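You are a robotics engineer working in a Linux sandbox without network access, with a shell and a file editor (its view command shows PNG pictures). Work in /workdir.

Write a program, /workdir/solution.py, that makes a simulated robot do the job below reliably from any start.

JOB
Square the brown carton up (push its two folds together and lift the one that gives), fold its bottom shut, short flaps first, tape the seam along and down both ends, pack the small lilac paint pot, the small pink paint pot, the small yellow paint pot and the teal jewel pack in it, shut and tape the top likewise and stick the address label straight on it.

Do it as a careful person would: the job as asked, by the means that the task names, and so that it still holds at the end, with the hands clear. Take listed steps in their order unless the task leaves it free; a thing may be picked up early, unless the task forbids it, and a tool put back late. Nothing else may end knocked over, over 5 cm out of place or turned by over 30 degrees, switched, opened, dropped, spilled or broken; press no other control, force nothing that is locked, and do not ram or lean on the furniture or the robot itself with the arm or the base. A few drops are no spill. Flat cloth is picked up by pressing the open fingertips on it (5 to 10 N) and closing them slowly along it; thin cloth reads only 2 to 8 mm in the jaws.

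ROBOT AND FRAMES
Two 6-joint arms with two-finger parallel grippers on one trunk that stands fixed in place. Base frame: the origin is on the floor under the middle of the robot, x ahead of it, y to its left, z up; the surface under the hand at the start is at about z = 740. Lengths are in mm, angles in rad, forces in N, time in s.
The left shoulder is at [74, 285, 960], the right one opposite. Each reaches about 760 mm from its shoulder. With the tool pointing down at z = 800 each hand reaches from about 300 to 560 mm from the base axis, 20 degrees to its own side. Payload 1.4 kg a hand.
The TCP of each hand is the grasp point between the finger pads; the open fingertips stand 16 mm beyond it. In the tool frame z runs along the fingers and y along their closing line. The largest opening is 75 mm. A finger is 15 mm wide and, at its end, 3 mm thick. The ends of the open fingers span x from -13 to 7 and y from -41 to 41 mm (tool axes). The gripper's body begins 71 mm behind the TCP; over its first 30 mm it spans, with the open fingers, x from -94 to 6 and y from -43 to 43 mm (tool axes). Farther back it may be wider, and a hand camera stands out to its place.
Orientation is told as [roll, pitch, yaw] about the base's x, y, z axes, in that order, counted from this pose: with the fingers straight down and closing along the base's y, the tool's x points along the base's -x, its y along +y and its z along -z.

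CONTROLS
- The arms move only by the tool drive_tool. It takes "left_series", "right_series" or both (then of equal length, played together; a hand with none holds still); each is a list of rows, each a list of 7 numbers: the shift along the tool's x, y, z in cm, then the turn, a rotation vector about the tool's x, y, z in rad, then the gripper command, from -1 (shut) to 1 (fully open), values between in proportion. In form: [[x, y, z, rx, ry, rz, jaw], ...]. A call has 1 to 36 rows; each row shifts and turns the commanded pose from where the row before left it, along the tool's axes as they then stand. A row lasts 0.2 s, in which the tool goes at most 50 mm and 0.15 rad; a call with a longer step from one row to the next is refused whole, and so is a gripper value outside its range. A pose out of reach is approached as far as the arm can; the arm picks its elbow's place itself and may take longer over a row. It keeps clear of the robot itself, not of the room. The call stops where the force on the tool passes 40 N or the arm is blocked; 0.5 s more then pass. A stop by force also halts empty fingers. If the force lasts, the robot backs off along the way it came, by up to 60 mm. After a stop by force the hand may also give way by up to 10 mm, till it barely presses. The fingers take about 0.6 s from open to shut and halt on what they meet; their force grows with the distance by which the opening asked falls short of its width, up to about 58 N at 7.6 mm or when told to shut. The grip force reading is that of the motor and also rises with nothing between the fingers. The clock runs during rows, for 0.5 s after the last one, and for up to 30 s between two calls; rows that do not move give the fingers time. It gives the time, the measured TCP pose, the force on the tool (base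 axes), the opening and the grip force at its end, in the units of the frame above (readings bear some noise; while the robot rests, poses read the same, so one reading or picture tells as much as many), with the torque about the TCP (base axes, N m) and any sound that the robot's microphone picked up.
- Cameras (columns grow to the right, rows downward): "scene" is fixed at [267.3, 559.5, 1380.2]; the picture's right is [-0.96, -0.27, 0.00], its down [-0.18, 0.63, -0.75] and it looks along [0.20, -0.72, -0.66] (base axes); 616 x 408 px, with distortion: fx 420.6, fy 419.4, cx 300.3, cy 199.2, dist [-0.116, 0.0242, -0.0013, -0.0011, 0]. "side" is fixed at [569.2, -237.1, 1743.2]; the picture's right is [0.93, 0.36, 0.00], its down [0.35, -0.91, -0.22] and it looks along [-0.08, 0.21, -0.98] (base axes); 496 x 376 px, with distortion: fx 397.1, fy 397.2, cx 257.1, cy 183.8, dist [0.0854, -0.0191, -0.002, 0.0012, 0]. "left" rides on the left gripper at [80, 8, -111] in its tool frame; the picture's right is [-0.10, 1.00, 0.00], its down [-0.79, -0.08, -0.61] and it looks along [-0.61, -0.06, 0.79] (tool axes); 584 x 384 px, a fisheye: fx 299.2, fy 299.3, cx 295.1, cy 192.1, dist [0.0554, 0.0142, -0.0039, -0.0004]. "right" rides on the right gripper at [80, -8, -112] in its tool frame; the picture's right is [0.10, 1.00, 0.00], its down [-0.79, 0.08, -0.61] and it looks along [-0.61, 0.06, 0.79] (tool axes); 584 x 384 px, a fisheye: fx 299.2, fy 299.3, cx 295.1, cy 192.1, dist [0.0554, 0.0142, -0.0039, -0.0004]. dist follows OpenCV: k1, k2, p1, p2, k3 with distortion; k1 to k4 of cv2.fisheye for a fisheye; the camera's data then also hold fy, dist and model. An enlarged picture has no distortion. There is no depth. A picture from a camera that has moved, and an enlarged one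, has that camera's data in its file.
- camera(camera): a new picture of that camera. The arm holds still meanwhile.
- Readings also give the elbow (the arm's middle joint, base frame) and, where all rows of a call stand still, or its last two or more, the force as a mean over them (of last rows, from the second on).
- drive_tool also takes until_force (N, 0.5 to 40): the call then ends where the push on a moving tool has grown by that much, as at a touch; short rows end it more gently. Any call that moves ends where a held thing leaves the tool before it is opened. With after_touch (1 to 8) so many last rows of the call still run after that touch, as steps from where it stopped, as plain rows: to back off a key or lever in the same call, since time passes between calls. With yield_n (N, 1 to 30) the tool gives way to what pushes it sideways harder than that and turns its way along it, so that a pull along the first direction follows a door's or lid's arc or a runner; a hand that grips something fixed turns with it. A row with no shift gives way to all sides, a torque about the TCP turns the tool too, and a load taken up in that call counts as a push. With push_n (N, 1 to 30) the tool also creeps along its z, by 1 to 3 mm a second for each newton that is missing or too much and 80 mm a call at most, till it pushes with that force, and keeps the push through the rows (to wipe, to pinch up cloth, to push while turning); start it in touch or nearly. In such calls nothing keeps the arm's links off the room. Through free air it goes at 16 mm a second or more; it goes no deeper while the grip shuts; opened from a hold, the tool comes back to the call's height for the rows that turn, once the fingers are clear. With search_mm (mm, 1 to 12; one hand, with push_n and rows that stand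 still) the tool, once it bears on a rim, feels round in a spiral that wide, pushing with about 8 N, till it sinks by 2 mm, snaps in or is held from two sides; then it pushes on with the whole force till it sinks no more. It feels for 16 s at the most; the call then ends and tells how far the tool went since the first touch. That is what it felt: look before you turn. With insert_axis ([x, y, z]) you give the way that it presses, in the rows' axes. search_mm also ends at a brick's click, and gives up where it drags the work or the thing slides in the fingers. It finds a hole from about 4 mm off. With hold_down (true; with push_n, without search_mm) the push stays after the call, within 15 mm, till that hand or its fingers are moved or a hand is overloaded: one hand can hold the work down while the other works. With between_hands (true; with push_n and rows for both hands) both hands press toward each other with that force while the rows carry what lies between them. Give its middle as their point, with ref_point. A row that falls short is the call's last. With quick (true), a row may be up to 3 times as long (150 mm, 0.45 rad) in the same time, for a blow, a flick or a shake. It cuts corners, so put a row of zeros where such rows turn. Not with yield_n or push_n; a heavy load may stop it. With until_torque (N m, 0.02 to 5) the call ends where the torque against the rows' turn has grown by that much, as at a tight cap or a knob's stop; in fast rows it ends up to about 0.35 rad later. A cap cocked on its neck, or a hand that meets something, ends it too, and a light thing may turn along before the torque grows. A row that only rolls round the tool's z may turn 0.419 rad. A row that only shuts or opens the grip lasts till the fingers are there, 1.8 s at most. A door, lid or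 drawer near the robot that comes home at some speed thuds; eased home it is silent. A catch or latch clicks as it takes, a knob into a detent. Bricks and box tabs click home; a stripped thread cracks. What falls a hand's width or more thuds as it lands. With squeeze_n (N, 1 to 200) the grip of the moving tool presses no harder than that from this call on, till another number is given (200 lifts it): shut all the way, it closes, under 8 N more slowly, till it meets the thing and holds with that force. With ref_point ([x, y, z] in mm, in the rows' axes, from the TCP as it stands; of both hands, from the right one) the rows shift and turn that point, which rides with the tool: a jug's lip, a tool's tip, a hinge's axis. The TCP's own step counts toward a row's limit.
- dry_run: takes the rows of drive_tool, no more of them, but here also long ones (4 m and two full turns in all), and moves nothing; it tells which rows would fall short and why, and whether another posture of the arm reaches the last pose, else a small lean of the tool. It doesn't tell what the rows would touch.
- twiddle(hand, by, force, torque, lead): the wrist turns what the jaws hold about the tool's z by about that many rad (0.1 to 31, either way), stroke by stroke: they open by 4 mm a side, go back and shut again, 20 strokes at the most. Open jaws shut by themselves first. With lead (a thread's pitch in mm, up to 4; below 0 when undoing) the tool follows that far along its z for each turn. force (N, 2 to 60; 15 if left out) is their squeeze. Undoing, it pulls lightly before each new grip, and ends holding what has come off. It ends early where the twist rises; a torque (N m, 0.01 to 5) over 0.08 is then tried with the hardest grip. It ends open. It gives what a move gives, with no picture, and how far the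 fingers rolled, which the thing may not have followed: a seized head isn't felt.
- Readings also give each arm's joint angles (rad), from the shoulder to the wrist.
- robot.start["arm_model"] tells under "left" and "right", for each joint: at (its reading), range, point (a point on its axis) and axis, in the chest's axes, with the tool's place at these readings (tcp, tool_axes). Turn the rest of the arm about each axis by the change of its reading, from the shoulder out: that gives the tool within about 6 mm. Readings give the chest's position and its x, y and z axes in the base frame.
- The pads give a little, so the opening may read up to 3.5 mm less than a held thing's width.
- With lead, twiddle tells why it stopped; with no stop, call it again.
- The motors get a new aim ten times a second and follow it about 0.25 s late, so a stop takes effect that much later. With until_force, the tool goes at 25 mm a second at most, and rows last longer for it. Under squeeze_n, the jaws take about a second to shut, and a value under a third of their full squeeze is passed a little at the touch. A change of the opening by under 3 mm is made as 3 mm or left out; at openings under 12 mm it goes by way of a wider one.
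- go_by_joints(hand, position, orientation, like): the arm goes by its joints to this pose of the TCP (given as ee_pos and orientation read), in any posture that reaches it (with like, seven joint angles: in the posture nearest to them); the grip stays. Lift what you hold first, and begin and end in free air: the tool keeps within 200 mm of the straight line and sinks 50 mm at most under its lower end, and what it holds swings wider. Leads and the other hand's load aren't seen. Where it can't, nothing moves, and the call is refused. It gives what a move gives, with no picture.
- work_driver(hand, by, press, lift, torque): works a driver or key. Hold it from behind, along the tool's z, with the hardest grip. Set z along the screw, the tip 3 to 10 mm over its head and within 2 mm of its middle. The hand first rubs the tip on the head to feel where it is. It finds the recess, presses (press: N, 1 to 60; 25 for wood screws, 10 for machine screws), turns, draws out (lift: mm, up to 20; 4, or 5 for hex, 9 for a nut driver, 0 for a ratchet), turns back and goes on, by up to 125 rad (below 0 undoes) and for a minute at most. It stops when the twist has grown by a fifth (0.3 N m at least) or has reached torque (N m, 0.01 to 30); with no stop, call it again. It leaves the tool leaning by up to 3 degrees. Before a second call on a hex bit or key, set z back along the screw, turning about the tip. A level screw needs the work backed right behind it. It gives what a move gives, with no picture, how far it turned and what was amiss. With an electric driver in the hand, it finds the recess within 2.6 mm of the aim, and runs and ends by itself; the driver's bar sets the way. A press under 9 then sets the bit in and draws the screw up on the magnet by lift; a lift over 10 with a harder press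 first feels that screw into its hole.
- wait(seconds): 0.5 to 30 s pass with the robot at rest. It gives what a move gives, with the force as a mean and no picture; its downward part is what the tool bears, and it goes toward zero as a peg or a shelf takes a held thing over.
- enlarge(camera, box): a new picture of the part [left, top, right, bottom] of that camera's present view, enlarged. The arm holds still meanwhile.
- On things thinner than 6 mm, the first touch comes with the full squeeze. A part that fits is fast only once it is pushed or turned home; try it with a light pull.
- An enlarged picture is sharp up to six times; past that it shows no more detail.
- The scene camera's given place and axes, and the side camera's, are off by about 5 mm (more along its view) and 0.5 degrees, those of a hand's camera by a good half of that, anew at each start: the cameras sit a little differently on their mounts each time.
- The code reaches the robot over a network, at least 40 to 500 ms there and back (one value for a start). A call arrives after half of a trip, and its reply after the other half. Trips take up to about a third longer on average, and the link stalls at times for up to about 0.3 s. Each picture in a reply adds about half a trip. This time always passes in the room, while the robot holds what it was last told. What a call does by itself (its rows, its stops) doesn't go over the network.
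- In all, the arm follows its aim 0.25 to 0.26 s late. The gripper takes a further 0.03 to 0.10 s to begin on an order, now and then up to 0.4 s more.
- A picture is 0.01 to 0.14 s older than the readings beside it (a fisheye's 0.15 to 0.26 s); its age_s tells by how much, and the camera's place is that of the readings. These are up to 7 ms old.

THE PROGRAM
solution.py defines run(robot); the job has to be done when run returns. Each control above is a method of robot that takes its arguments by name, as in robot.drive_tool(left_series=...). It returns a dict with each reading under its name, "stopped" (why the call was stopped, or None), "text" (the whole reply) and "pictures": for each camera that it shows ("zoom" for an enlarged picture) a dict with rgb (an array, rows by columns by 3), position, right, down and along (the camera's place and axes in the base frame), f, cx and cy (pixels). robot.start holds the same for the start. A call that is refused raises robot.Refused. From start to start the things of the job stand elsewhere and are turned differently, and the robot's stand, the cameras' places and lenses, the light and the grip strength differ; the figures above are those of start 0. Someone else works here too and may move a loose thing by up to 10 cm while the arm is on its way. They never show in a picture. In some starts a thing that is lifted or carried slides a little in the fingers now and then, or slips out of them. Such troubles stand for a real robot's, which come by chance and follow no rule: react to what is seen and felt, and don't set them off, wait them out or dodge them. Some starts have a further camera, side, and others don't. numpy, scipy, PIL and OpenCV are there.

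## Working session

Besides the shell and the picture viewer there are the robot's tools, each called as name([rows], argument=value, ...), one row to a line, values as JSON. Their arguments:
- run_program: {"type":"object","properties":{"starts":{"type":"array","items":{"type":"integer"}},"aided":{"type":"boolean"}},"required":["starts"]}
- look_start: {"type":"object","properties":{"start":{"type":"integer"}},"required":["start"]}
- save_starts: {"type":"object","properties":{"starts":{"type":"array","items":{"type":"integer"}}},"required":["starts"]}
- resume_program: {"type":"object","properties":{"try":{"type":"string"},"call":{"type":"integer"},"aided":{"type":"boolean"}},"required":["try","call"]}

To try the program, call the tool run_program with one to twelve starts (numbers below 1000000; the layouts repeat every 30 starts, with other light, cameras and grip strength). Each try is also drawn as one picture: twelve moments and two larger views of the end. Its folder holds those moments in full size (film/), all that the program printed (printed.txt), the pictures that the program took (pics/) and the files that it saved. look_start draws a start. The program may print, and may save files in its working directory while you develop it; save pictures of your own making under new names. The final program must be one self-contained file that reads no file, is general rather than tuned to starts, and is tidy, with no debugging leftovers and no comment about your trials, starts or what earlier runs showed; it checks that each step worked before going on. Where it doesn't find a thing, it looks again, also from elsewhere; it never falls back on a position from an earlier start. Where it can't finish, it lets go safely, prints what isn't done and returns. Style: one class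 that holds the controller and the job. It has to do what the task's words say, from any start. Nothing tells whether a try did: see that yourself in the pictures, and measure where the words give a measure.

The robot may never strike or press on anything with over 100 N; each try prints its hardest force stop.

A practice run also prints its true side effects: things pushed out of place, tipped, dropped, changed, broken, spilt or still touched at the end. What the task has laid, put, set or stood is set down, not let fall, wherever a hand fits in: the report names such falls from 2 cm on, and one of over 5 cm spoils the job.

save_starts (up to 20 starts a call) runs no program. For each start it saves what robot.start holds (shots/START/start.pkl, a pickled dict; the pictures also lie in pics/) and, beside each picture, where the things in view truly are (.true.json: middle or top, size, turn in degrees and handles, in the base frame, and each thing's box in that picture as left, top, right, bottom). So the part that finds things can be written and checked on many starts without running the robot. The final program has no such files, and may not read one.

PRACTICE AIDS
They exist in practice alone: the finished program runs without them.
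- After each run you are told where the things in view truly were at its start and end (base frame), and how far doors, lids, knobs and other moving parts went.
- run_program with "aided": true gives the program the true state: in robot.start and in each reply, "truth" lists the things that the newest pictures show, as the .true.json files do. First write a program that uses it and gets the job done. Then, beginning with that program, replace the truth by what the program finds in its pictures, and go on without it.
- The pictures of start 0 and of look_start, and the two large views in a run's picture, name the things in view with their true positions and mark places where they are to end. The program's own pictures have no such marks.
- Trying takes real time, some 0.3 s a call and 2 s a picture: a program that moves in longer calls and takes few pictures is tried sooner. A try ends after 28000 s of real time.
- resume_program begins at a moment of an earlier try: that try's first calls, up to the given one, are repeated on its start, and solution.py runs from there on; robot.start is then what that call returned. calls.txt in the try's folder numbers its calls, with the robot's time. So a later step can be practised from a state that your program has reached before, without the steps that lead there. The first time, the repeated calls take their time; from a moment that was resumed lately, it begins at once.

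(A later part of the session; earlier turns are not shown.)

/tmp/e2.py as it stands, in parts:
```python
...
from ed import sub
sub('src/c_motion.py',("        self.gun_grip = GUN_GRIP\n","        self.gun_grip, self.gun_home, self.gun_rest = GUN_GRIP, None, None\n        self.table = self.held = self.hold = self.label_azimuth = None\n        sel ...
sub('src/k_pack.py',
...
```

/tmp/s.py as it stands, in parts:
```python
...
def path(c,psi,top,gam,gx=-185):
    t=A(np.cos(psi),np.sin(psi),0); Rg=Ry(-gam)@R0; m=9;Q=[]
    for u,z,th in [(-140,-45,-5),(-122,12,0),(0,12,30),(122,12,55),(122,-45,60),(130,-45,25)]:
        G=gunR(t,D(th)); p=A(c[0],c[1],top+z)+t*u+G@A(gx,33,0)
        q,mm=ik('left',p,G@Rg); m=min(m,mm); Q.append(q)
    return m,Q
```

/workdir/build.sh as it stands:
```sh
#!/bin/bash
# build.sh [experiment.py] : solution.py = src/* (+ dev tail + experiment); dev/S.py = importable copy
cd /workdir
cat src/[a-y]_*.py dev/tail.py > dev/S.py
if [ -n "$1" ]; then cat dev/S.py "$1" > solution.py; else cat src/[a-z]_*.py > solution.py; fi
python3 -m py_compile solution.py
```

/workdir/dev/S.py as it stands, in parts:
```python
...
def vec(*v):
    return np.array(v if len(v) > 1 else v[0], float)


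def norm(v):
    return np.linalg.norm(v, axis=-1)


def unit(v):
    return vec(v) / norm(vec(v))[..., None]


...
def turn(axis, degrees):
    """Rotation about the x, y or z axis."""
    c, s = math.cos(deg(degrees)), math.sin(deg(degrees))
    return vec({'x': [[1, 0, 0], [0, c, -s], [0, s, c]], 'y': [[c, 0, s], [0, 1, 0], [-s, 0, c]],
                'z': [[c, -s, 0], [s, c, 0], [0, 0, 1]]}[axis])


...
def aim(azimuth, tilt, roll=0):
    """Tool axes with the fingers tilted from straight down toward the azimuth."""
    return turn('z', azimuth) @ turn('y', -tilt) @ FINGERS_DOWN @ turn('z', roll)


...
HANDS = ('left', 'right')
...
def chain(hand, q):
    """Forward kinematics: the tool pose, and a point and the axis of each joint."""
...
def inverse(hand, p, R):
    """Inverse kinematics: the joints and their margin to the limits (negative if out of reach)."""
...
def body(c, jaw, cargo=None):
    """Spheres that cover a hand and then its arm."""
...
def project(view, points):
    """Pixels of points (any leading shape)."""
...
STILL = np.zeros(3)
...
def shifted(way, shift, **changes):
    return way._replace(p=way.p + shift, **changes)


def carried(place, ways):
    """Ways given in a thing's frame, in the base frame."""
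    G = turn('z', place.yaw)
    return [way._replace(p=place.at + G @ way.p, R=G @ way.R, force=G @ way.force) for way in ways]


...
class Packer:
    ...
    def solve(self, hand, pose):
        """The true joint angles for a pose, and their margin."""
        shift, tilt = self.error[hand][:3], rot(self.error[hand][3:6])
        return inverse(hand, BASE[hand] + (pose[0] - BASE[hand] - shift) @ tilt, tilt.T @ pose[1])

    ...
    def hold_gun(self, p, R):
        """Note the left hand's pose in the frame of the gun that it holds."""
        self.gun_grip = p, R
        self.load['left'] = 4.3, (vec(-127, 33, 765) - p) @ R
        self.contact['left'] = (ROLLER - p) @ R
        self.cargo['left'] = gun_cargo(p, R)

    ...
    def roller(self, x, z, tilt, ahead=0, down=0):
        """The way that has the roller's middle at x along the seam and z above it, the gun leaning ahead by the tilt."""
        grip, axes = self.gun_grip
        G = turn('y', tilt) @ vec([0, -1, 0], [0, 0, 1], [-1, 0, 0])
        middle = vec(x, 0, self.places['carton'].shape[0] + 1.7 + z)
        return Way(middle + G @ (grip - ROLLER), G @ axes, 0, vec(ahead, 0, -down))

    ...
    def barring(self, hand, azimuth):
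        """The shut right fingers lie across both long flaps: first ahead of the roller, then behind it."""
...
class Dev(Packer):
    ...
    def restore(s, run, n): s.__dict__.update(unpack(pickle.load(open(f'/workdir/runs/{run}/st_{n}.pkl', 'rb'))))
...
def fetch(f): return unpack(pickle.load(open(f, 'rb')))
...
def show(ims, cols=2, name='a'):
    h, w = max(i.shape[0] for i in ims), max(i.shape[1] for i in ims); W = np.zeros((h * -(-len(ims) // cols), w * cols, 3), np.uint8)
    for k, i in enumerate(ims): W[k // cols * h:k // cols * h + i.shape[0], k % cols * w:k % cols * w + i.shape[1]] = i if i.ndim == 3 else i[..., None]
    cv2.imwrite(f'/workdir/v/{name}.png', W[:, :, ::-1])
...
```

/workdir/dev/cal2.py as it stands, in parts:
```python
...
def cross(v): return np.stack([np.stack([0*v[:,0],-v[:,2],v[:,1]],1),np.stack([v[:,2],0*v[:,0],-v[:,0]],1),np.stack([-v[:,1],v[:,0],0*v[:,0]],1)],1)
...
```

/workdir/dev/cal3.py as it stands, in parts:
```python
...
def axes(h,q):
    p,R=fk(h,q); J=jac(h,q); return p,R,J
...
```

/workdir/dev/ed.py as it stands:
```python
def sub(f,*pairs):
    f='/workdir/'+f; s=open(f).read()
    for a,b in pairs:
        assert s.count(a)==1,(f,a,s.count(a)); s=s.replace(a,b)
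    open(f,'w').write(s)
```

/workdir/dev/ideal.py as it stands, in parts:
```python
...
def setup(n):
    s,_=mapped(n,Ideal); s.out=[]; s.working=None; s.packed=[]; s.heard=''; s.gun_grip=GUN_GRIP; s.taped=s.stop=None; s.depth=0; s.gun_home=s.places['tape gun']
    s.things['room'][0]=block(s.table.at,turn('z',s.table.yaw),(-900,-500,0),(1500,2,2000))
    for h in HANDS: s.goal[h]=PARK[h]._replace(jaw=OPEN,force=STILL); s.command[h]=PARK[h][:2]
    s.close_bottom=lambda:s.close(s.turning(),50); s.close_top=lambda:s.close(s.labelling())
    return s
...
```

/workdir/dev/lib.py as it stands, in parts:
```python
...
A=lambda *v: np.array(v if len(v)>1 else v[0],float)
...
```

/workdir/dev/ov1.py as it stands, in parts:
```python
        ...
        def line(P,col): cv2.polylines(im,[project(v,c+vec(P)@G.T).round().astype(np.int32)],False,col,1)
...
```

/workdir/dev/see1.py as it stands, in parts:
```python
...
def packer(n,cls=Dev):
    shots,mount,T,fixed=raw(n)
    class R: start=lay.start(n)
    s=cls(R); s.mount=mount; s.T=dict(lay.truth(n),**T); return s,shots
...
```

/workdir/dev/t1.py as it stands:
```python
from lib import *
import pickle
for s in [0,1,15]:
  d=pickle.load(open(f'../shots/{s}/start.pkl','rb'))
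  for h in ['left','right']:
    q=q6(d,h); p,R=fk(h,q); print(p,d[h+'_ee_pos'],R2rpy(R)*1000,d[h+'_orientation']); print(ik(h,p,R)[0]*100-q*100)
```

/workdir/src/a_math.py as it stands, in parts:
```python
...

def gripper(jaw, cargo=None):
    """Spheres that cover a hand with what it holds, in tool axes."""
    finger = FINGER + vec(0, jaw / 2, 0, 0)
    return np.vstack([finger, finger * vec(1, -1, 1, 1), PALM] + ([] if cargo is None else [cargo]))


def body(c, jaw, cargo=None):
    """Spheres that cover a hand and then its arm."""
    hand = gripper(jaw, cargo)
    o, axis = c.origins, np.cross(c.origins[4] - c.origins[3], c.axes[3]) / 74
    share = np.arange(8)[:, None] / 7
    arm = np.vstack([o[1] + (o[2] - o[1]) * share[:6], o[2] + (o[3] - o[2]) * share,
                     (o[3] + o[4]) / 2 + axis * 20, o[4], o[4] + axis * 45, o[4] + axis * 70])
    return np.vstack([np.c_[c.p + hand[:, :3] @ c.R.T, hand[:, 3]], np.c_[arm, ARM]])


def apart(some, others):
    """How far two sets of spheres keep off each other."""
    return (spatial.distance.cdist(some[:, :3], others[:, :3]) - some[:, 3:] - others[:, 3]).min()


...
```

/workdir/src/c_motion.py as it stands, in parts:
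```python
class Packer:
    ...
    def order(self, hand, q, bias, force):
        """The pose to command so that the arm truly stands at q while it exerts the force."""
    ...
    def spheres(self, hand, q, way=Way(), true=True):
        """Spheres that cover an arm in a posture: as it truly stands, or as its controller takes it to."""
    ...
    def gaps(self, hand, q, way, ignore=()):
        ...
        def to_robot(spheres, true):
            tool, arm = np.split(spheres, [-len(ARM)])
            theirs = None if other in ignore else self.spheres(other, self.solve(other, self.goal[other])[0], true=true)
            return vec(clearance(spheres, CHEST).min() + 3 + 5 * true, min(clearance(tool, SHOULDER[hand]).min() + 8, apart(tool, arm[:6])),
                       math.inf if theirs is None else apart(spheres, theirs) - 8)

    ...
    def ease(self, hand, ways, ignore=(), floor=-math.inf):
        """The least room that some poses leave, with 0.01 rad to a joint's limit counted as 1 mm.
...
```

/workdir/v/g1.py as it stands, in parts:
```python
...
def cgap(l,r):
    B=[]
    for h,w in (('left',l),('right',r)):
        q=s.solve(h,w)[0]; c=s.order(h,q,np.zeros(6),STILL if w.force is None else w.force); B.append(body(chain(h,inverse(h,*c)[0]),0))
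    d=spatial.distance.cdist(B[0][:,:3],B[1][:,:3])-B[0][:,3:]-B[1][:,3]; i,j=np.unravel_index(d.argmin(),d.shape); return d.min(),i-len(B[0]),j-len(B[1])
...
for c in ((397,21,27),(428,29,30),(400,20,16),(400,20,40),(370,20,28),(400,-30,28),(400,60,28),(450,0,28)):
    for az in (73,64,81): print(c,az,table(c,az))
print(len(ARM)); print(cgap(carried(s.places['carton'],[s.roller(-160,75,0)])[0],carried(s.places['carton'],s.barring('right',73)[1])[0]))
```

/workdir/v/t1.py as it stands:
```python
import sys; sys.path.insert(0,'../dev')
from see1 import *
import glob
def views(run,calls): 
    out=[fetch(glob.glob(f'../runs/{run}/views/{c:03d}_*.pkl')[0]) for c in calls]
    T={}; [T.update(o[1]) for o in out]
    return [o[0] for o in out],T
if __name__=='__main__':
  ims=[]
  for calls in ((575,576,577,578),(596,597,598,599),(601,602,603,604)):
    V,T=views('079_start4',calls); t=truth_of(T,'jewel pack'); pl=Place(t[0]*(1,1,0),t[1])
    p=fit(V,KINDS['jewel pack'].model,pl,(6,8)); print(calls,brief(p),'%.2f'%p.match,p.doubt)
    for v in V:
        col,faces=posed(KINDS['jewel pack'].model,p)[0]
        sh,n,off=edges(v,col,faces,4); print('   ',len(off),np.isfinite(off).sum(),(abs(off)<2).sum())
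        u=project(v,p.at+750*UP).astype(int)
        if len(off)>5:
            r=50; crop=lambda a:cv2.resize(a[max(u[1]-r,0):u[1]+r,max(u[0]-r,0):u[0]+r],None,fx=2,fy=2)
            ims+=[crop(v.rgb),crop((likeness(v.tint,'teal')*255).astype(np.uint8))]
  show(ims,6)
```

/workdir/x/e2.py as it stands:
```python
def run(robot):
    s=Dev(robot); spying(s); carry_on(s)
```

```bash
cd /workdir; sed -n '/^def run/,$p' runs/089*/solution.py | cut -c1-260; ls runs/081_start24/st_*; sed -n 140,153p src/a_math.py | cut -c1-200; grep -n -A12 "^def gun_cargo" src/*.py | cut -d- -f3- | cut -c1-170
```

```text
def run(robot):
    s = again(robot); out = []
    for x, z, t, f in [(-160, 75, 0, 0), (-150, 21, 0, 0), (-145, -20, 0, 0), (-140, -60, 0, 0), (-160, -60, 0, 0), (-160, -20, 0, 0), (-150, 21, 12, 0), (-145, -20, 12, 0), (-140, -60, 12, 0),
                       (-145, -20, 24, 0), (-140, -60, 24, 0), (-126, -60, 0, 4), (-126, -60, 0, 7), (-126, -60, 0, 10), (-126, -10, 0, 7), (-126, -60, 12, 7), (-126, -10, 12, 7), (-104, 12, 10, .5), (-50, 12, 10, .5)]:
        down = 12 * (z == 12); pts = [mk(s, 40)[0](-160, 75, 0), mk(s, 40)[0](x, z, t, f, down)] + [mk(s, y)[0](x, z, t, f, down) for y in range(30, -71, -5)]
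        text, cmds = dry(s, pts); out.append((x, z, t, f, text, cmds)); m = re.findall(r'row (\d+)', text)
        log(x, z, t, f, 'first bad side', m and 30 - 5 * (int(m[0]) - 3), text[:160].replace('\n', ' ') if len(out) < 3 else '')
    keep('dry', out)
runs/081_start24/st_293.pkl

def beads(radius, *corners, gap=18):
    """Spheres (x, y, z, radius) strung along a line through the corners."""
    points = np.vstack([np.linspace(a, b, 2 + int(norm(vec(b) - vec(a)) / gap))[:-1]
                        for a, b in zip(corners, corners[1:])] + [corners[-1]])
    return np.c_[points, np.full(len(points), radius)]


FINGER = np.vstack([beads(1, (6, 1.5, 15), (6, 8, -10), (6, 29, -50), (-50, 29, -50), (-3, 1.5, 15)),
                    beads(1, (-3, 1.5, 15), (-50, 1.5, -35), (-94, 1.5, -49), (-94, 14, -55))])
PALM = np.vstack([beads(12, (-5, 34, -74), (-83, 34, -74), (-83, -34, -74), (-5, -34, -74), (-5, 34, -74)),
                  beads(15, (-80, 0, -74), (-80, 0, -102)), beads(30, (-46, 0, -100), (-46, 0, -175), gap=30),
                  beads(6, (0, 0, -122), (70, 0, -122), gap=10), beads(16, (86, -6, -123), (86, 6, -123))])
ARM = vec([48] * 6 + [38] * 10 + [32] * 2)              # radii of spheres along the upper arm, the forearm and the wrist
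src/b_see.py:272:def gun_cargo(p, R):
    return cargo_of('tape gun', Place(STILL, 0), (p, R))


def hold_of(name, place, pose):
    """The middle of a thing's foot and points all round it, in the axes of the tool that holds it."""
    return (place.at + TABLE * UP - pose[0]) @ pose[1], cargo_of(name, place, pose)


def table_frame(views):
    """The near right corner of the green table top, its yaw and its width."""
    green = cv2.morphologyEx((votes(views, 'green', TABLE) > .5).astype(np.uint8), cv2.MORPH_OPEN, disc(2))
    patches = ndimage.label(green)[0]
```

```bash
cd /workdir/v; cat > g2.py <<'EOF'
import sys; sys.path.insert(0,'../dev')
from ideal import *
s=setup(24); s.restore('081_start24',293); s.working=None; s.out=[]
out=fetch('../runs/089_start24/dry.pkl'); qr=inverse('right',*s.command['right'])[0]; cr=chain('right',qr); RB=body(cr,0)
def seg(a,b,c,d):
    t=np.linspace(0,1,25)[:,None]; return spatial.distance.cdist(a+(b-a)*t,c+(d-c)*t).min()
for x,z,t,f,text,cmds in out:
    m=re.findall(r'row (\d+)',text)
    k=int(m[0])-1 if m else len(cmds)-1
    c=cmds[k]; cl=chain('left',inverse('left',c[0],c[1])[0]); r=[]
    for cargo in (None,s.cargo['left']):
        B=body(cl,0,cargo); d=spatial.distance.cdist(B[:,:3],RB[:,:3])-B[:,3:]-RB[:,3]; i,j=np.unravel_index(d.argmin(),d.shape); r.append('%4.0f %s %d'%(d.min(),((B[i,:3]-cl.p)@cl.R).round(),j-len(RB)))
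    o=cr.origins
    print(x,z,t,f,'BAD' if m else 'ok ',*r, 'skel', '%.0f %.0f %.0f'%(seg(cl.p,cl.p-cl.R[:,2]*100,o[2],o[3]),seg(cl.origins[4],cl.origins[5],o[2],o[3]),seg(cl.origins[3],cl.origins[4],o[2],o[3])), re.findall(r'\(row \d+: ([^;]*)',text)[:1])
print(out[2][4][:500])
EOF
OMP_NUM_THREADS=1 python3 g2.py
```

```text
-160 75 0 0 ok    83 [ 6. -1. 15.] -12  -28 [145. -18.  18.] -11 skel 130 259 259 []
-150 21 0 0 ok    40 [ 6. -2. 15.] -12  -33 [156.   5.  18.] -9 skel 90 236 236 []
-145 -20 0 0 BAD   55 [ 6. -1. 15.] -12   -2 [219.  44.  20.] -6 skel 108 273 273 ['the arm would meet the other arm']
-140 -60 0 0 BAD   50 [ 6. -2. 15.] -11    8 [219.  44.  20.] -5 skel 103 272 272 ['the arm would meet the other arm']
-160 -60 0 0 BAD   44 [ 6. -1. 15.] -11   16 [146.  45.  18.] -7 skel 99 270 270 ['the arm would meet the other arm']
-160 -20 0 0 BAD   48 [ 6. -1. 15.] -12    5 [219.  44.  20.] -6 skel 102 270 270 ['the arm would meet the other arm']
-150 21 12 0 ok    69 [ 6. -2. 15.] -12  -28 [155. -17.  18.] -9 skel 118 252 252 []
-145 -20 12 0 BAD   74 [ 6. -1. 15.] -11   -3 [219.  44.  20.] -6 skel 126 282 282 ['the arm would meet the other arm']
-140 -60 12 0 BAD   60 [ 6. -1. 15.] -10   -1 [195.  44.  19.] -5 skel 113 274 274 ['the arm would meet the other arm']
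-145 -20 24 0 ok    81 [ 6. -1. 15.] -10  -32 [195.  44.  19.] -6 skel 129 261 261 []
-140 -60 24 0 ok    64 [ 6. -2. 15.] -9  -33 [156.  27.  18.] -6 skel 113 250 250 []
-126 -60 0 4 BAD   63 [ 6. -2. 15.] -10   -2 [218. -19.  20.] -5 skel 115 267 267 ['the arm would meet the other arm']
-126 -60 0 7 BAD   64 [ 6. -2. 15.] -10  -27 [155. -61.  18.] -6 skel 110 236 236 ['the arm would meet the other arm']
-126 -60 0 10 ok    77 [  6. -22. -37.] -9  -25 [154. -82.  18.] -6 skel 125 229 229 []
-126 -10 0 7 ok    83 [  6. -22. -37.] -11  -23 [154. -82.  18.] -8 skel 131 239 239 []
-126 -60 12 7 ok    95 [  6. -22. -37.] -9  -29 [219. -19.  -5.] -4 skel 145 248 248 []
-126 -10 12 7 ok   117 [  6. -29. -50.] -11  -11 [155. -83.  -8.] -8 skel 171 264 264 []
-104 12 10 0.5 ok    37 [ 6. -2. 15.] -8   12 [ 45. -59.  16.] -8 skel 89 239 239 []
-50 12 10 0.5 ok    79 [ 6. -1. 15.] -7   -4 [195.  44.  -6.] -53 skel 129 266 266 []
left hand would fall short: row 13, 14, 15, 16, 17, 18, 19, 20, 21, 22, 23 (row 13: the arm would meet the other arm; short by 7.0 mm and 0.0 rad; no clear posture reaches the last pose from here)
```

```bash
cd /workdir/v; sed -i "s/B.append(body(chain(h,inverse(h,\*c)\[0\]),0))/B.append(body(chain(h,inverse(h,*c)[0]),0,s.cargo[h]))/; s/^print(len(ARM.*//" g1.py; sed -i 's/for az in (73,64,81)/for az in (73,64)/' g1.py; OMP_NUM_THREADS=1 python3 g1.py
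```

```text
(397, 21, 27) 73   58   54   45   54   56   26   57   45   59   51   46   69   38  142  ease 3
(397, 21, 27) 64   50   47   39   43   45   18   46   35   52   49   50   81   45  160  ease 17
(428, 29, 30) 73   42   37   26   42   48   28   58   45   57   51   45   67   35  144  ease 3
(428, 29, 30) 64   38   35   23   32   37   18   46   35   52   48   49   80   42  162  ease 12
(400, 20, 16) 73   89   84   76   81   80   15   56   42   56   48   46   77   44  156  ease 17
(400, 20, 16) 64   79   71   66   70   68   10   48   33   48   48   51   93   49  175  ease 7
(400, 20, 40) 73  -14  -17  -17    3   31   24   57   40  114   80   49   63   43  142  ease -198
(400, 20, 40) 64    6   -1  -18    6   20   13   46   33   56   51   49   74   39  146  ease -129
(370, 20, 28) 73   59   55   48   55   58   28   57   45   60   50   46   68   39  137  ease 3
(370, 20, 28) 64   53   50   46   45   46   18   47   35   54   50   51   80   47  156  ease 12
(400, -30, 28) 73   18   14   10   28   47   30   57   44   69   52   46   67   31  133  ease -162
(400, -30, 28) 64   23   16    7   26   32   15   45   35   54   50   49   76   39  148  ease 4
(400, 60, 28) 73   66   64   55   59   61   26   57   44   58   49   46   72   41  149  ease 8
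(400, 60, 28) 64   58   54   44   50   50   20   48   34   51   49   51   87   47  169  ease 20
(450, 0, 28) 73   31   26   14   37   45   28   57   44   53   50   45   67   31  145  ease -134
(450, 0, 28) 64   31   28   12   27   32   13   45   35   51   47   48   78   38  161  ease 8
```

```bash
cd /workdir/v; cat > g3.py <<'EOF'
import sys; sys.path.insert(0,'../dev')
from ideal import *
s=setup(24); s.restore('081_start24',293); s.working=None; s.out=[]
out=fetch('../runs/089_start24/dry.pkl'); qr=inverse('right',*s.command['right'])[0]; cr=chain('right',qr); RB=body(cr,0)
ok,bad=[],[]
for x,z,t,f,text,cmds in out:
    m=re.findall(r'row (\d+)',text); k=int(m[0])-1 if m else len(cmds)
    ok+=[c[:2] for c in cmds[1:k]]; bad+=[cmds[k][:2]] if m else []
    if m: print(x,z,t,f,re.sub(r'\d+, ','',text)[:150])
print(len(ok),len(bad)); print('right origins',vec(cr.origins).round(),cr.p.round(), 'left tcp',vec([b[0] for b in bad]).round())
# for a point fixed in the left tool frame: how well does its distance to some right-arm segment separate the rows?
o=list(cr.origins)+[cr.p]
def dseg(P,a,b):
    t=np.clip((P-a)@(b-a)/((b-a)@(b-a)+1e-9),0,1); return norm(P-a-t[...,None]*(b-a),axis=-1)
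G=vec(list(itertools.product(range(-120,300,15),range(-120,121,15),range(-250,121,15))))
PO=vec([p+G@R.T for p,R in ok]); PB=vec([p+G@R.T for p,R in bad]); res=[]
for i,j in ((1,2),(2,3),(3,4),(2,4),(4,6),(5,6)):
    a,b=o[i],o[j]; lo=dseg(PO,a,b).min(0); hi=dseg(PB,a,b).max(0); k=np.argsort(hi-lo)[:3]
    print((i,j),[(G[n].tolist(),round(lo[n]),round(hi[n])) for n in k])
EOF
OMP_NUM_THREADS=1 python3 g3.py;  sed 's/  */ /g' ../runs/092_start5/log.txt | sed -n '/^#99[3-9]/,/^#1020/p' | cut -c1-120
```

```text
-145 -20 0 0 left hand would fall short: row 23 (row 13: the arm would meet the other arm; short by 7.0 mm and 0.0 rad; no clear posture reaches the last pose from
-140 -60 0 0 left hand would fall short: row 23 (row 12: the arm would meet the other arm; short by 5.0 mm and 0.0 rad; no clear posture reaches the last pose from
-160 -60 0 0 left hand would fall short: row 23 (row 12: the arm would meet the other arm; short by 6.0 mm and 0.0 rad; no clear posture reaches the last pose from
-160 -20 0 0 left hand would fall short: row 23 (row 13: the arm would meet the other arm; short by 7.0 mm and 0.0 rad; no clear posture reaches the last pose from
-145 -20 12 0 left hand would fall short: row 23 (row 14: the arm would meet the other arm; short by 4.0 mm and 0.0 rad; no clear posture reaches the last pose from
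-140 -60 12 0 left hand would fall short: row 23 (row 14: the arm would meet the other arm; short by 5.0 mm and 0.0 rad; no clear posture reaches the last pose from
-126 -60 0 4 left hand would fall short: row 23 (row 14: the arm would meet the other arm; short by 6.0 mm and 0.0 rad; no clear posture reaches the last pose from
-126 -60 0 7 left hand would fall short: row 23 (row 21: the arm would meet the other arm; short by 3.0 mm and 0.0 rad; no clear posture reaches the last pose from
339 8
right origins [[  60. -300.  960.]
 [  78. -292.  960.]
 [ 244. -215. 1151.]
 [ 362. -161.  934.]
 [ 417. -135.  892.]
 [ 417. -135.  892.]] [399.  13. 806.] left tcp [[ 249. -108. 1166.]
 [ 252. -103. 1124.]
 [ 234. -112. 1124.]
 [ 235. -114. 1166.]
 [ 290.  -93. 1166.]
 [ 295.  -93. 1124.]
 [ 294.  -92. 1127.]
 [ 329. -111. 1131.]]
#998 t1964 > withdraw
#999 t1967 >> lay_gun (421 468 76°)
#1006 t1987 > close
#1006 t1987 >> tape
#1006 t1987 >>> choose_station carton (400 20 28°) 0 70
 station (426 28 30°) stay
#1006 t1987 >>> fetch_gun
#1006 t1987 >>>> choose_station tape gun (408 464 70°) 0 70
 station (421 468 76°) stay
#1006 t1987 >>>> grasp_gun
#1010 saw tape gun (418 464 77°) m0.58 err [-0.2 3.6] 1.1°
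#1011 leg 1 l err [-8. -2. -4.] F [0. 1. 0.] w55 
#1014 leg 2 l err [-5. -0. -4.] F [ 0. -1. 2.] w55 
#1017 t2006 >>> tape_seam 0 6
#1020 grip [-201. 30.2 757.3] turned [-0. 5.3 0.6] centre err [-0.2 1.3 -2. ]Traceback (most recent call last):
  File "/workdir/v/g3.py", line 18, in <module>
    a,b=o[i],o[j]; lo=dseg(PO,a,b).min(0); hi=dseg(PB,a,b).max(0); k=np.argsort(hi-lo)[:3]
                      ~~~~^^^^^^^^
  File "/workdir/v/g3.py", line 14, in dseg
    t=np.clip((P-a)@(b-a)/((b-a)@(b-a)+1e-9),0,1); return norm(P-a-t[...,None]*(b-a),axis=-1)
                                                          ~~~~^^^^^^^^^^^^^^^^^^^^^^^^^^^^^^^
TypeError: norm() got an unexpected keyword argument 'axis'
```

```bash
cd /workdir/v; python3 - <<'EOF'
t=open('g3.py').read()
t=t.replace('norm(P-a-t[...,None]*(b-a),axis=-1)','np.linalg.norm(P-a-t[...,None]*(b-a),axis=-1)').replace("    if m: print(x,z","    if 0: print(x,z").replace('print(len(ok)','if 0: print(len(ok)')
t=t[:t.index('G=vec(list')]+'''
G=vec(list(itertools.product(range(-60,21,10),(0,),range(-90,31,10))))
PO=vec([p+G@R.T for p,R in ok]); PB=vec([p+G@R.T for p,R in bad]); res=[]
u=unit(o[3]-o[2]); ax=cr.axes[2]; n=np.cross(ax,u); n*=np.sign(n[2]); print('u',u,'n',n,'len',norm(o[3]-o[2]))
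for al,off,off2 in itertools.product(range(-30,91,10),range(-20,91,10),(-20,0,20)):
    a=o[2]+u*al+n*off; b=o[3]+n*off2
    for el in (0,1):
        f=lambda P: np.minimum(dseg(P,a,b),dseg(P,o[2],a)) if el else dseg(P,a,b)
        lo=f(PO).min(0); hi=f(PB).max(0); k=np.argmin(hi-lo); res.append((round(hi[k]-lo[k]),al,off,off2,el,G[k].tolist(),round(lo[k]),round(hi[k])))
for r in sorted(res)[:10]: print(r)
print('bad in forearm frame (along, out, lateral):'); print(vec([[(p-o[2])@u,(p-o[2])@n,(p-o[2])@ax] for p,R in bad]).round())
O=vec([[(p-o[2])@u,(p-o[2])@n,(p-o[2])@ax] for p,R in ok]); k=np.argsort(abs(O[:,2])+.0*O[:,1]); 
ends=[cmds[-1][0] for x,z,t,f,text,cmds in out if 'every' in text]; print('ok ends'); print(vec([[(p-o[2])@u,(p-o[2])@n,(p-o[2])@ax] for p in ends]).round())
'''
open('g3.py','w').write(t)
EOF
OMP_NUM_THREADS=1 python3 g3.py
```

```text
u [ 0.5  0.2 -0.9] n [0.8 0.4 0.5] len 252.23996511258875
(16, 20, 50, -20, 0, [0.0, 0.0, 30.0], 58, 74)
(16, 20, 50, -20, 1, [0.0, 0.0, 30.0], 58, 74)
(16, 50, 40, -20, 1, [20.0, 0.0, 30.0], 54, 70)
(17, 10, 60, -20, 1, [-10.0, 0.0, 30.0], 57, 74)
(17, 30, 40, -20, 0, [10.0, 0.0, 30.0], 58, 75)
(17, 30, 40, -20, 1, [10.0, 0.0, 30.0], 58, 75)
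(17, 30, 50, -20, 1, [0.0, 0.0, 30.0], 56, 74)
(17, 40, 30, -20, 0, [20.0, 0.0, 20.0], 65, 83)
(17, 40, 40, -20, 0, [10.0, 0.0, 30.0], 57, 74)
(17, 40, 40, -20, 1, [10.0, 0.0, 30.0], 57, 74)
bad in forearm frame (along, out, lateral):
[[13. 50. 95.]
 [51. 33. 98.]
 [40. 16. 98.]
 [ 5. 37. 95.]
 [35. 87. 92.]
 [73. 70. 89.]
 [70. 71. 90.]
 [79. 93. 59.]]
ok ends
[[-78.  90.  52.]
 [-27.  70.  49.]
 [ -6. 106.  50.]
 [ 64. 120.  48.]
 [102. 103.  46.]
 [ 88. 113.  54.]
 [ 35. 121.  52.]
 [ 94. 136.  51.]
 [ 50. 162.  54.]
 [140.  69.  57.]
 [165. 116.  57.]]
```

```bash
cd /workdir/v; ls ../runs/092_start5/views | grep -E "^(102[0-9]|81[0-9])" | tr '\n' ' '; cat > g4.py <<'EOF'
import sys; sys.path.insert(0,'../dev')
from t1 import *
s=packer(5) if 0 else Dev.__new__(Dev); s.restore('092_start5',1096)
ims=[]
V={f[5:-4]:fetch('../runs/092_start5/views/'+f)[0] for f in os.listdir('../runs/092_start5/views') if f[:4] in ('1021','1022','1023','1024')}
Q={}
for h in HANDS:
    v=V[h]; o,A=s.mount[h]; R=v.R@A.T; p=v.at-R@o; Q[h]=s.solve(h,(p,R))[0]; print(h,p.round(),Q[h].round(2))
c=chain('right',Q['right']); o=c.origins; u=unit(o[3]-o[2]); ax=c.axes[2]; n=np.cross(ax,u); n*=np.sign(n[2]); pl=chain('left',Q['left']).p
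print('left tcp in forearm frame',[(pl-o[2])@k for k in (u,n,ax)])
for name in ('scene','side'):
    v=V[name]; im=cv2.resize(v.rgb,None,fx=2,fy=2,interpolation=cv2.INTER_CUBIC)
    for h in HANDS:
        o=chain(h,Q[h]).origins; P=(project(v,vec(o))*2+.5).astype(int)
        for a,b in zip(P[1:],P[2:]): cv2.line(im,tuple(map(int,a)),tuple(map(int,b)),(255,0,0),1)
    ims.append(im[:,500:1232] if name=='scene' else im[150:752,0:600])
show(ims,2)
EOF
OMP_NUM_THREADS=1 python3 g4.py
```

```text
1020_scene.pkl 1023_scene.pkl 1024_side.pkl 1029_scene.pkl 810_scene.pkl 811_side.pkl 815_scene.pkl 816_side.pkl 817_right.pkl [271.2  26.6 956.7] [271.5, 26.4, 956.7] [ -1.3 -11.1 -11. ] [-0.002, -0.01, -0.01]
[ 0.  0.  0. -0.  0.  0.]
[ 296.5 -259.8 1003.5] [296.6, -259.5, 1003.3] [12.4 -4.   3. ] [0.014, -0.003, 0.004]
[-0. -0.  0.  0.  0. -0.]
[273.   -3.  957.5] [273.0, -2.6, 957.1] [ -2.6 -11.7  -9. ] [-0.002, -0.011, -0.009]
[ 0.  0. -0.  0.  0. -0.]
[ 313.5 -240.4 1011.3] [313.5, -240.4, 1011.5] [ 7.7 -4.2  7. ] [0.009, -0.004, 0.005]
[0. 0. 0. 0. 0. 0.]
[301.4 428.1 953.5] [301.6, 428.1, 953.7] [-8.2 -3.2 11. ] [-0.007, -0.003, 0.009]
[-0. -0. -0.  0.  0.  0.]
[266.   45.3 956.2] [265.5, 45.6, 956.1] [10.2  5.9 16.1] [0.01, 0.007, 0.016]
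[ 0.  0. -0.  0.  0.  0.]Traceback (most recent call last):
  File "/workdir/v/g4.py", line 3, in <module>
    s=packer(5) if 0 else Dev.__new__(Dev); s.restore('092_start5',1096)
                          ^^^
NameError: name 'Dev' is not defined
```

View /workdir/v/a.png

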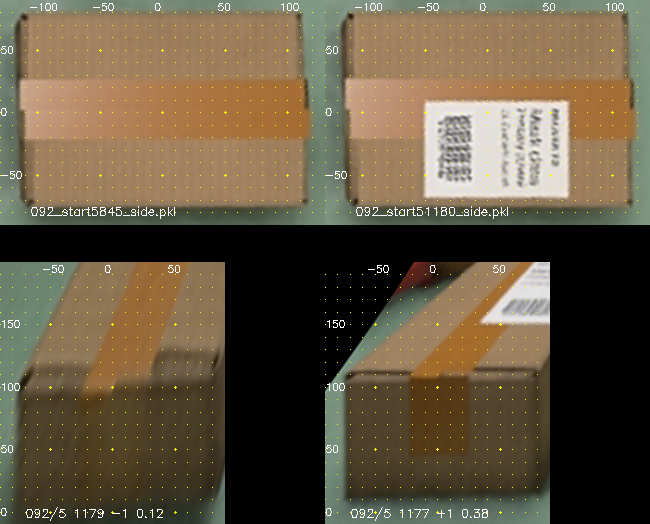

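```bash
cd /workdir/v; cat > g4.py <<'EOF'
import sys; sys.path.insert(0,'../dev')
from S import *
ims=[]
for f in ('1029_scene','1024_side'):
    v=fetch(f'../runs/092_start5/views/{f}.pkl')[0]; im=cv2.resize(v.rgb,None,fx=2,fy=2,interpolation=cv2.INTER_CUBIC)
    ims.append(im[0:600,350:1000] if 'scene' in f else im[150:750,100:750])
show(ims,2)
EOF
OMP_NUM_THREADS=1 python3 g4.py; ls ../runs/092_start5/views | wc -l; du -sh ../runs | tail -1; ls t1.py ../dev/t1.py
```

```text
123
9.6G	../runs
../dev/t1.py
t1.py
```

View /workdir/v/a.png

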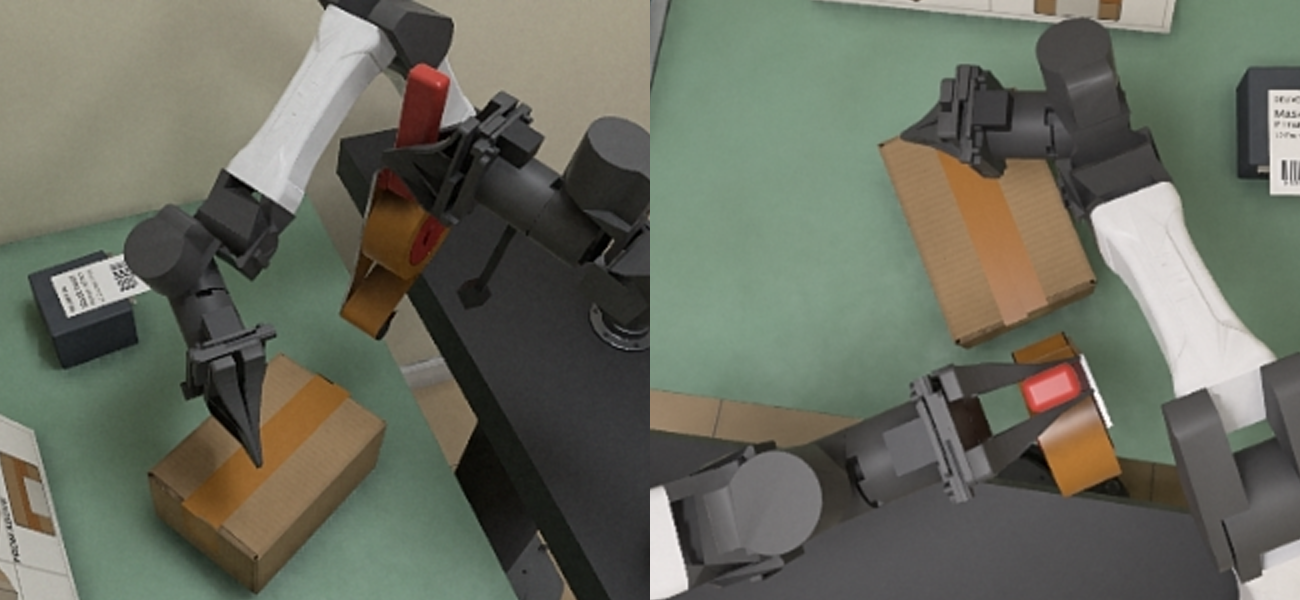

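```bash
cd /workdir; python3 - <<'EOF'
import sys; sys.path.insert(0,'dev')
from ed import sub
sub('src/a_math.py',
("ARM = vec([48] * 6 + [38] * 10 + [32] * 2)              # radii", "ARM = vec([48] * 6 + [50, 54, 44] + [34] * 5 + [38] * 3 + [32] * 2)     # radii"),
("""    share = np.arange(8)[:, None] / 7
    arm = np.vstack([o[1] + (o[2] - o[1]) * share[:6], o[2] + (o[3] - o[2]) * share,
""","""    share, fork = np.arange(8)[:, None] / 7, o[2] + (o[3] - o[2]) * .08 + np.cross(o[3] - o[2], c.axes[2]) * FORK
    arm = np.vstack([o[1] + (o[2] - o[1]) * share[:6], o[2], fork + (o[3] - fork) * share,
"""))
EOF
sed -i 's/^def gripper(jaw, cargo=None):/FORK_PLACEHOLDER\ndef gripper(jaw, cargo=None):/' src/a_math.py; python3 - <<'EOF'
t=open('/workdir/src/a_math.py').read()
t=t.replace("\n\n\nFORK_PLACEHOLDER\ndef gripper","\nFORK = .22\n\n\ndef gripper")
open('/workdir/src/a_math.py','w').write(t)
EOF
./build.sh x/e2.py; cd v; cat >> g3.py <<'EOF'
print('sign',np.cross(o[3]-o[2],cr.axes[2])@n)
def g(c):
    B=body(chain('left',inverse('left',*c)[0]),0); return apart(B,RB)
print('bad',vec([g(c) for c in bad]).round()); print('ok least',np.sort([g(c) for c in ok])[:12].round())
EOF
OMP_NUM_THREADS=1 python3 g3.py | tail -3
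```

```text
sign 252.23996511258875
bad [25. 35. 37. 27. 27. 34. 35. 24.]
ok least [ 2.  5.  8.  8. 11. 11. 14. 14. 17. 18. 20. 22.]
```

```bash
cd /workdir; python3 - <<'EOF'
import sys; sys.path.insert(0,'dev')
from ed import sub
sub('src/c_motion.py',("apart(spheres, theirs) - 8)","apart(spheres, theirs) - (8 if true else 20))"))
EOF
./build.sh x/e2.py; cd v; cat > g1.py <<'EOF'
import sys; sys.path.insert(0,'../dev')
from ideal import *
s=setup(5); s.restore('092_start5',1096); s.working=None; s.out=[]
s.hold_gun(vec(-199,32,759.5), turn('y',5.6)@aim(180,0))
def cgap(l,r):
    B=[]
    for h,w in (('left',l),('right',r)):
        q=s.solve(h,w)[0]; c=s.order(h,q,np.zeros(6),STILL if w.force is None else w.force); B.append(body(chain(h,inverse(h,*c)[0]),0))
    T=[s.spheres(h,s.solve(h,w)[0],w._replace(cargo=None)) for h,w in (('left',l),('right',r))]
    return '%3.0f/%-3.0f'%(apart(*B),apart(*T))
def table(c,az,rim):
    c=s.places['carton']._replace(at=vec(c[0],c[1],0),yaw=c[2],shape=(rim,90,90,90,90,90)); s.places['carton']=c
    bar=[carried(c,l) for l in s.barring('right',az)]; ro=lambda *a,y=0: carried(c,[shifted(s.roller(*a),vec(0,y,0))])[0]
    pairs=[(ro(-160,75,0),bar[1][0]),(ro(-160,75,0),bar[2][-1]),(ro(-160,75,0,y=40),bar[1][0]),(ro(-160,75,15,y=20),bar[1][0]),(ro(-160,75,15,y=20),bar[2][-1]),(ro(-150,21,20),bar[2][-1]),(ro(-143,-50,18),bar[2][-1]),(ro(-131,-50,12,1),bar[2][-1]),(ro(-126,-50,9,6.5),bar[2][-1]),(ro(-125,14,18,.5),bar[2][-1]),(ro(-107,16,14,.5),bar[2][-1]),(ro(-50,12,12,.5,12),bar[3][1]),(ro(-8,12,22,.5,12),bar[3][2])]
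    return ' '.join(cgap(*p) for p in pairs)+' e%.0f'%s.ease('right',sum(bar,[]),('carton','table',*HANDS))
for rim in (843,917):
  for c in ((397,21,27),(428,29,30),(400,20,20),(400,20,36),(400,-30,28),(400,-30,20),(450,0,24)):
    for az in (68,): print(rim,c,az,table(c,az,rim))
EOF
OMP_NUM_THREADS=1 python3 g1.py
```

```text
843 (397, 21, 27) 68  60/45   81/55   98/84   90/81   92/76   59/73   72/77   70/74   78/71   66/76   68/64   50/13   92/32  e10
843 (428, 29, 30) 68  46/36   74/42   83/73   82/71   91/64   59/67   65/69   63/69   79/68   70/68   73/64   50/13   91/32  e5
843 (400, 20, 20) 68  83/69   98/75  123/109 106/95  103/93   73/85   87/83   85/87   88/85   77/78   78/64   55/13   92/32  e16
843 (400, 20, 36) 68  27/13   58/18   64/50   65/56   73/42   42/53   52/58   50/56   66/52   53/57   56/57   46/13   92/32  e-127
843 (400, -30, 28) 68  36/17   55/27   73/56   68/62   74/54   42/55   58/63   56/57   65/54   49/63   50/63   47/13   92/32  e-117
843 (400, -30, 20) 68  64/46   77/60  102/86   90/83   91/76   59/67   74/78   73/72   76/70   62/74   63/64   51/13   92/32  e9
843 (450, 0, 24) 68  52/42   78/49   90/80   86/76   92/71   62/72   69/73   68/73   83/72   72/72   75/64   51/13   90/32  e8
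917 (397, 21, 27) 68  73/58   89/54  110/97  108/81  109/76   79/71   79/77   78/76   95/76   89/74   92/64   45/13   90/32  e10
917 (428, 29, 30) 68  65/38   89/40   99/75  101/62  113/59   82/55   75/69   75/68   97/67   95/60   99/63   44/13   89/32  e5
917 (400, 20, 20) 68  97/81  104/77  135/121 123/96  120/100  91/89   95/83   94/87  107/87   99/78  102/64   49/13   90/32  e23
917 (400, 20, 36) 68  42/13   67/14   74/48   85/43   94/39   64/40   59/57   58/55   80/55   78/46   82/48   40/13   88/32  e-128
917 (400, -30, 28) 68  45/30   67/27   79/65   87/58   87/50   57/53   61/61   60/61   78/60   69/57   72/58   42/13   89/32  e-118
917 (400, -30, 20) 68  73/60   87/56  110/98  106/83  102/81   72/78   79/78   78/78   92/78   81/76   84/64   45/13   89/32  e9
917 (450, 0, 24) 68  70/48   92/48  104/85  104/70  113/66   83/61   79/73   79/72  102/72   96/66  100/64   45/13   88/32  e8
```

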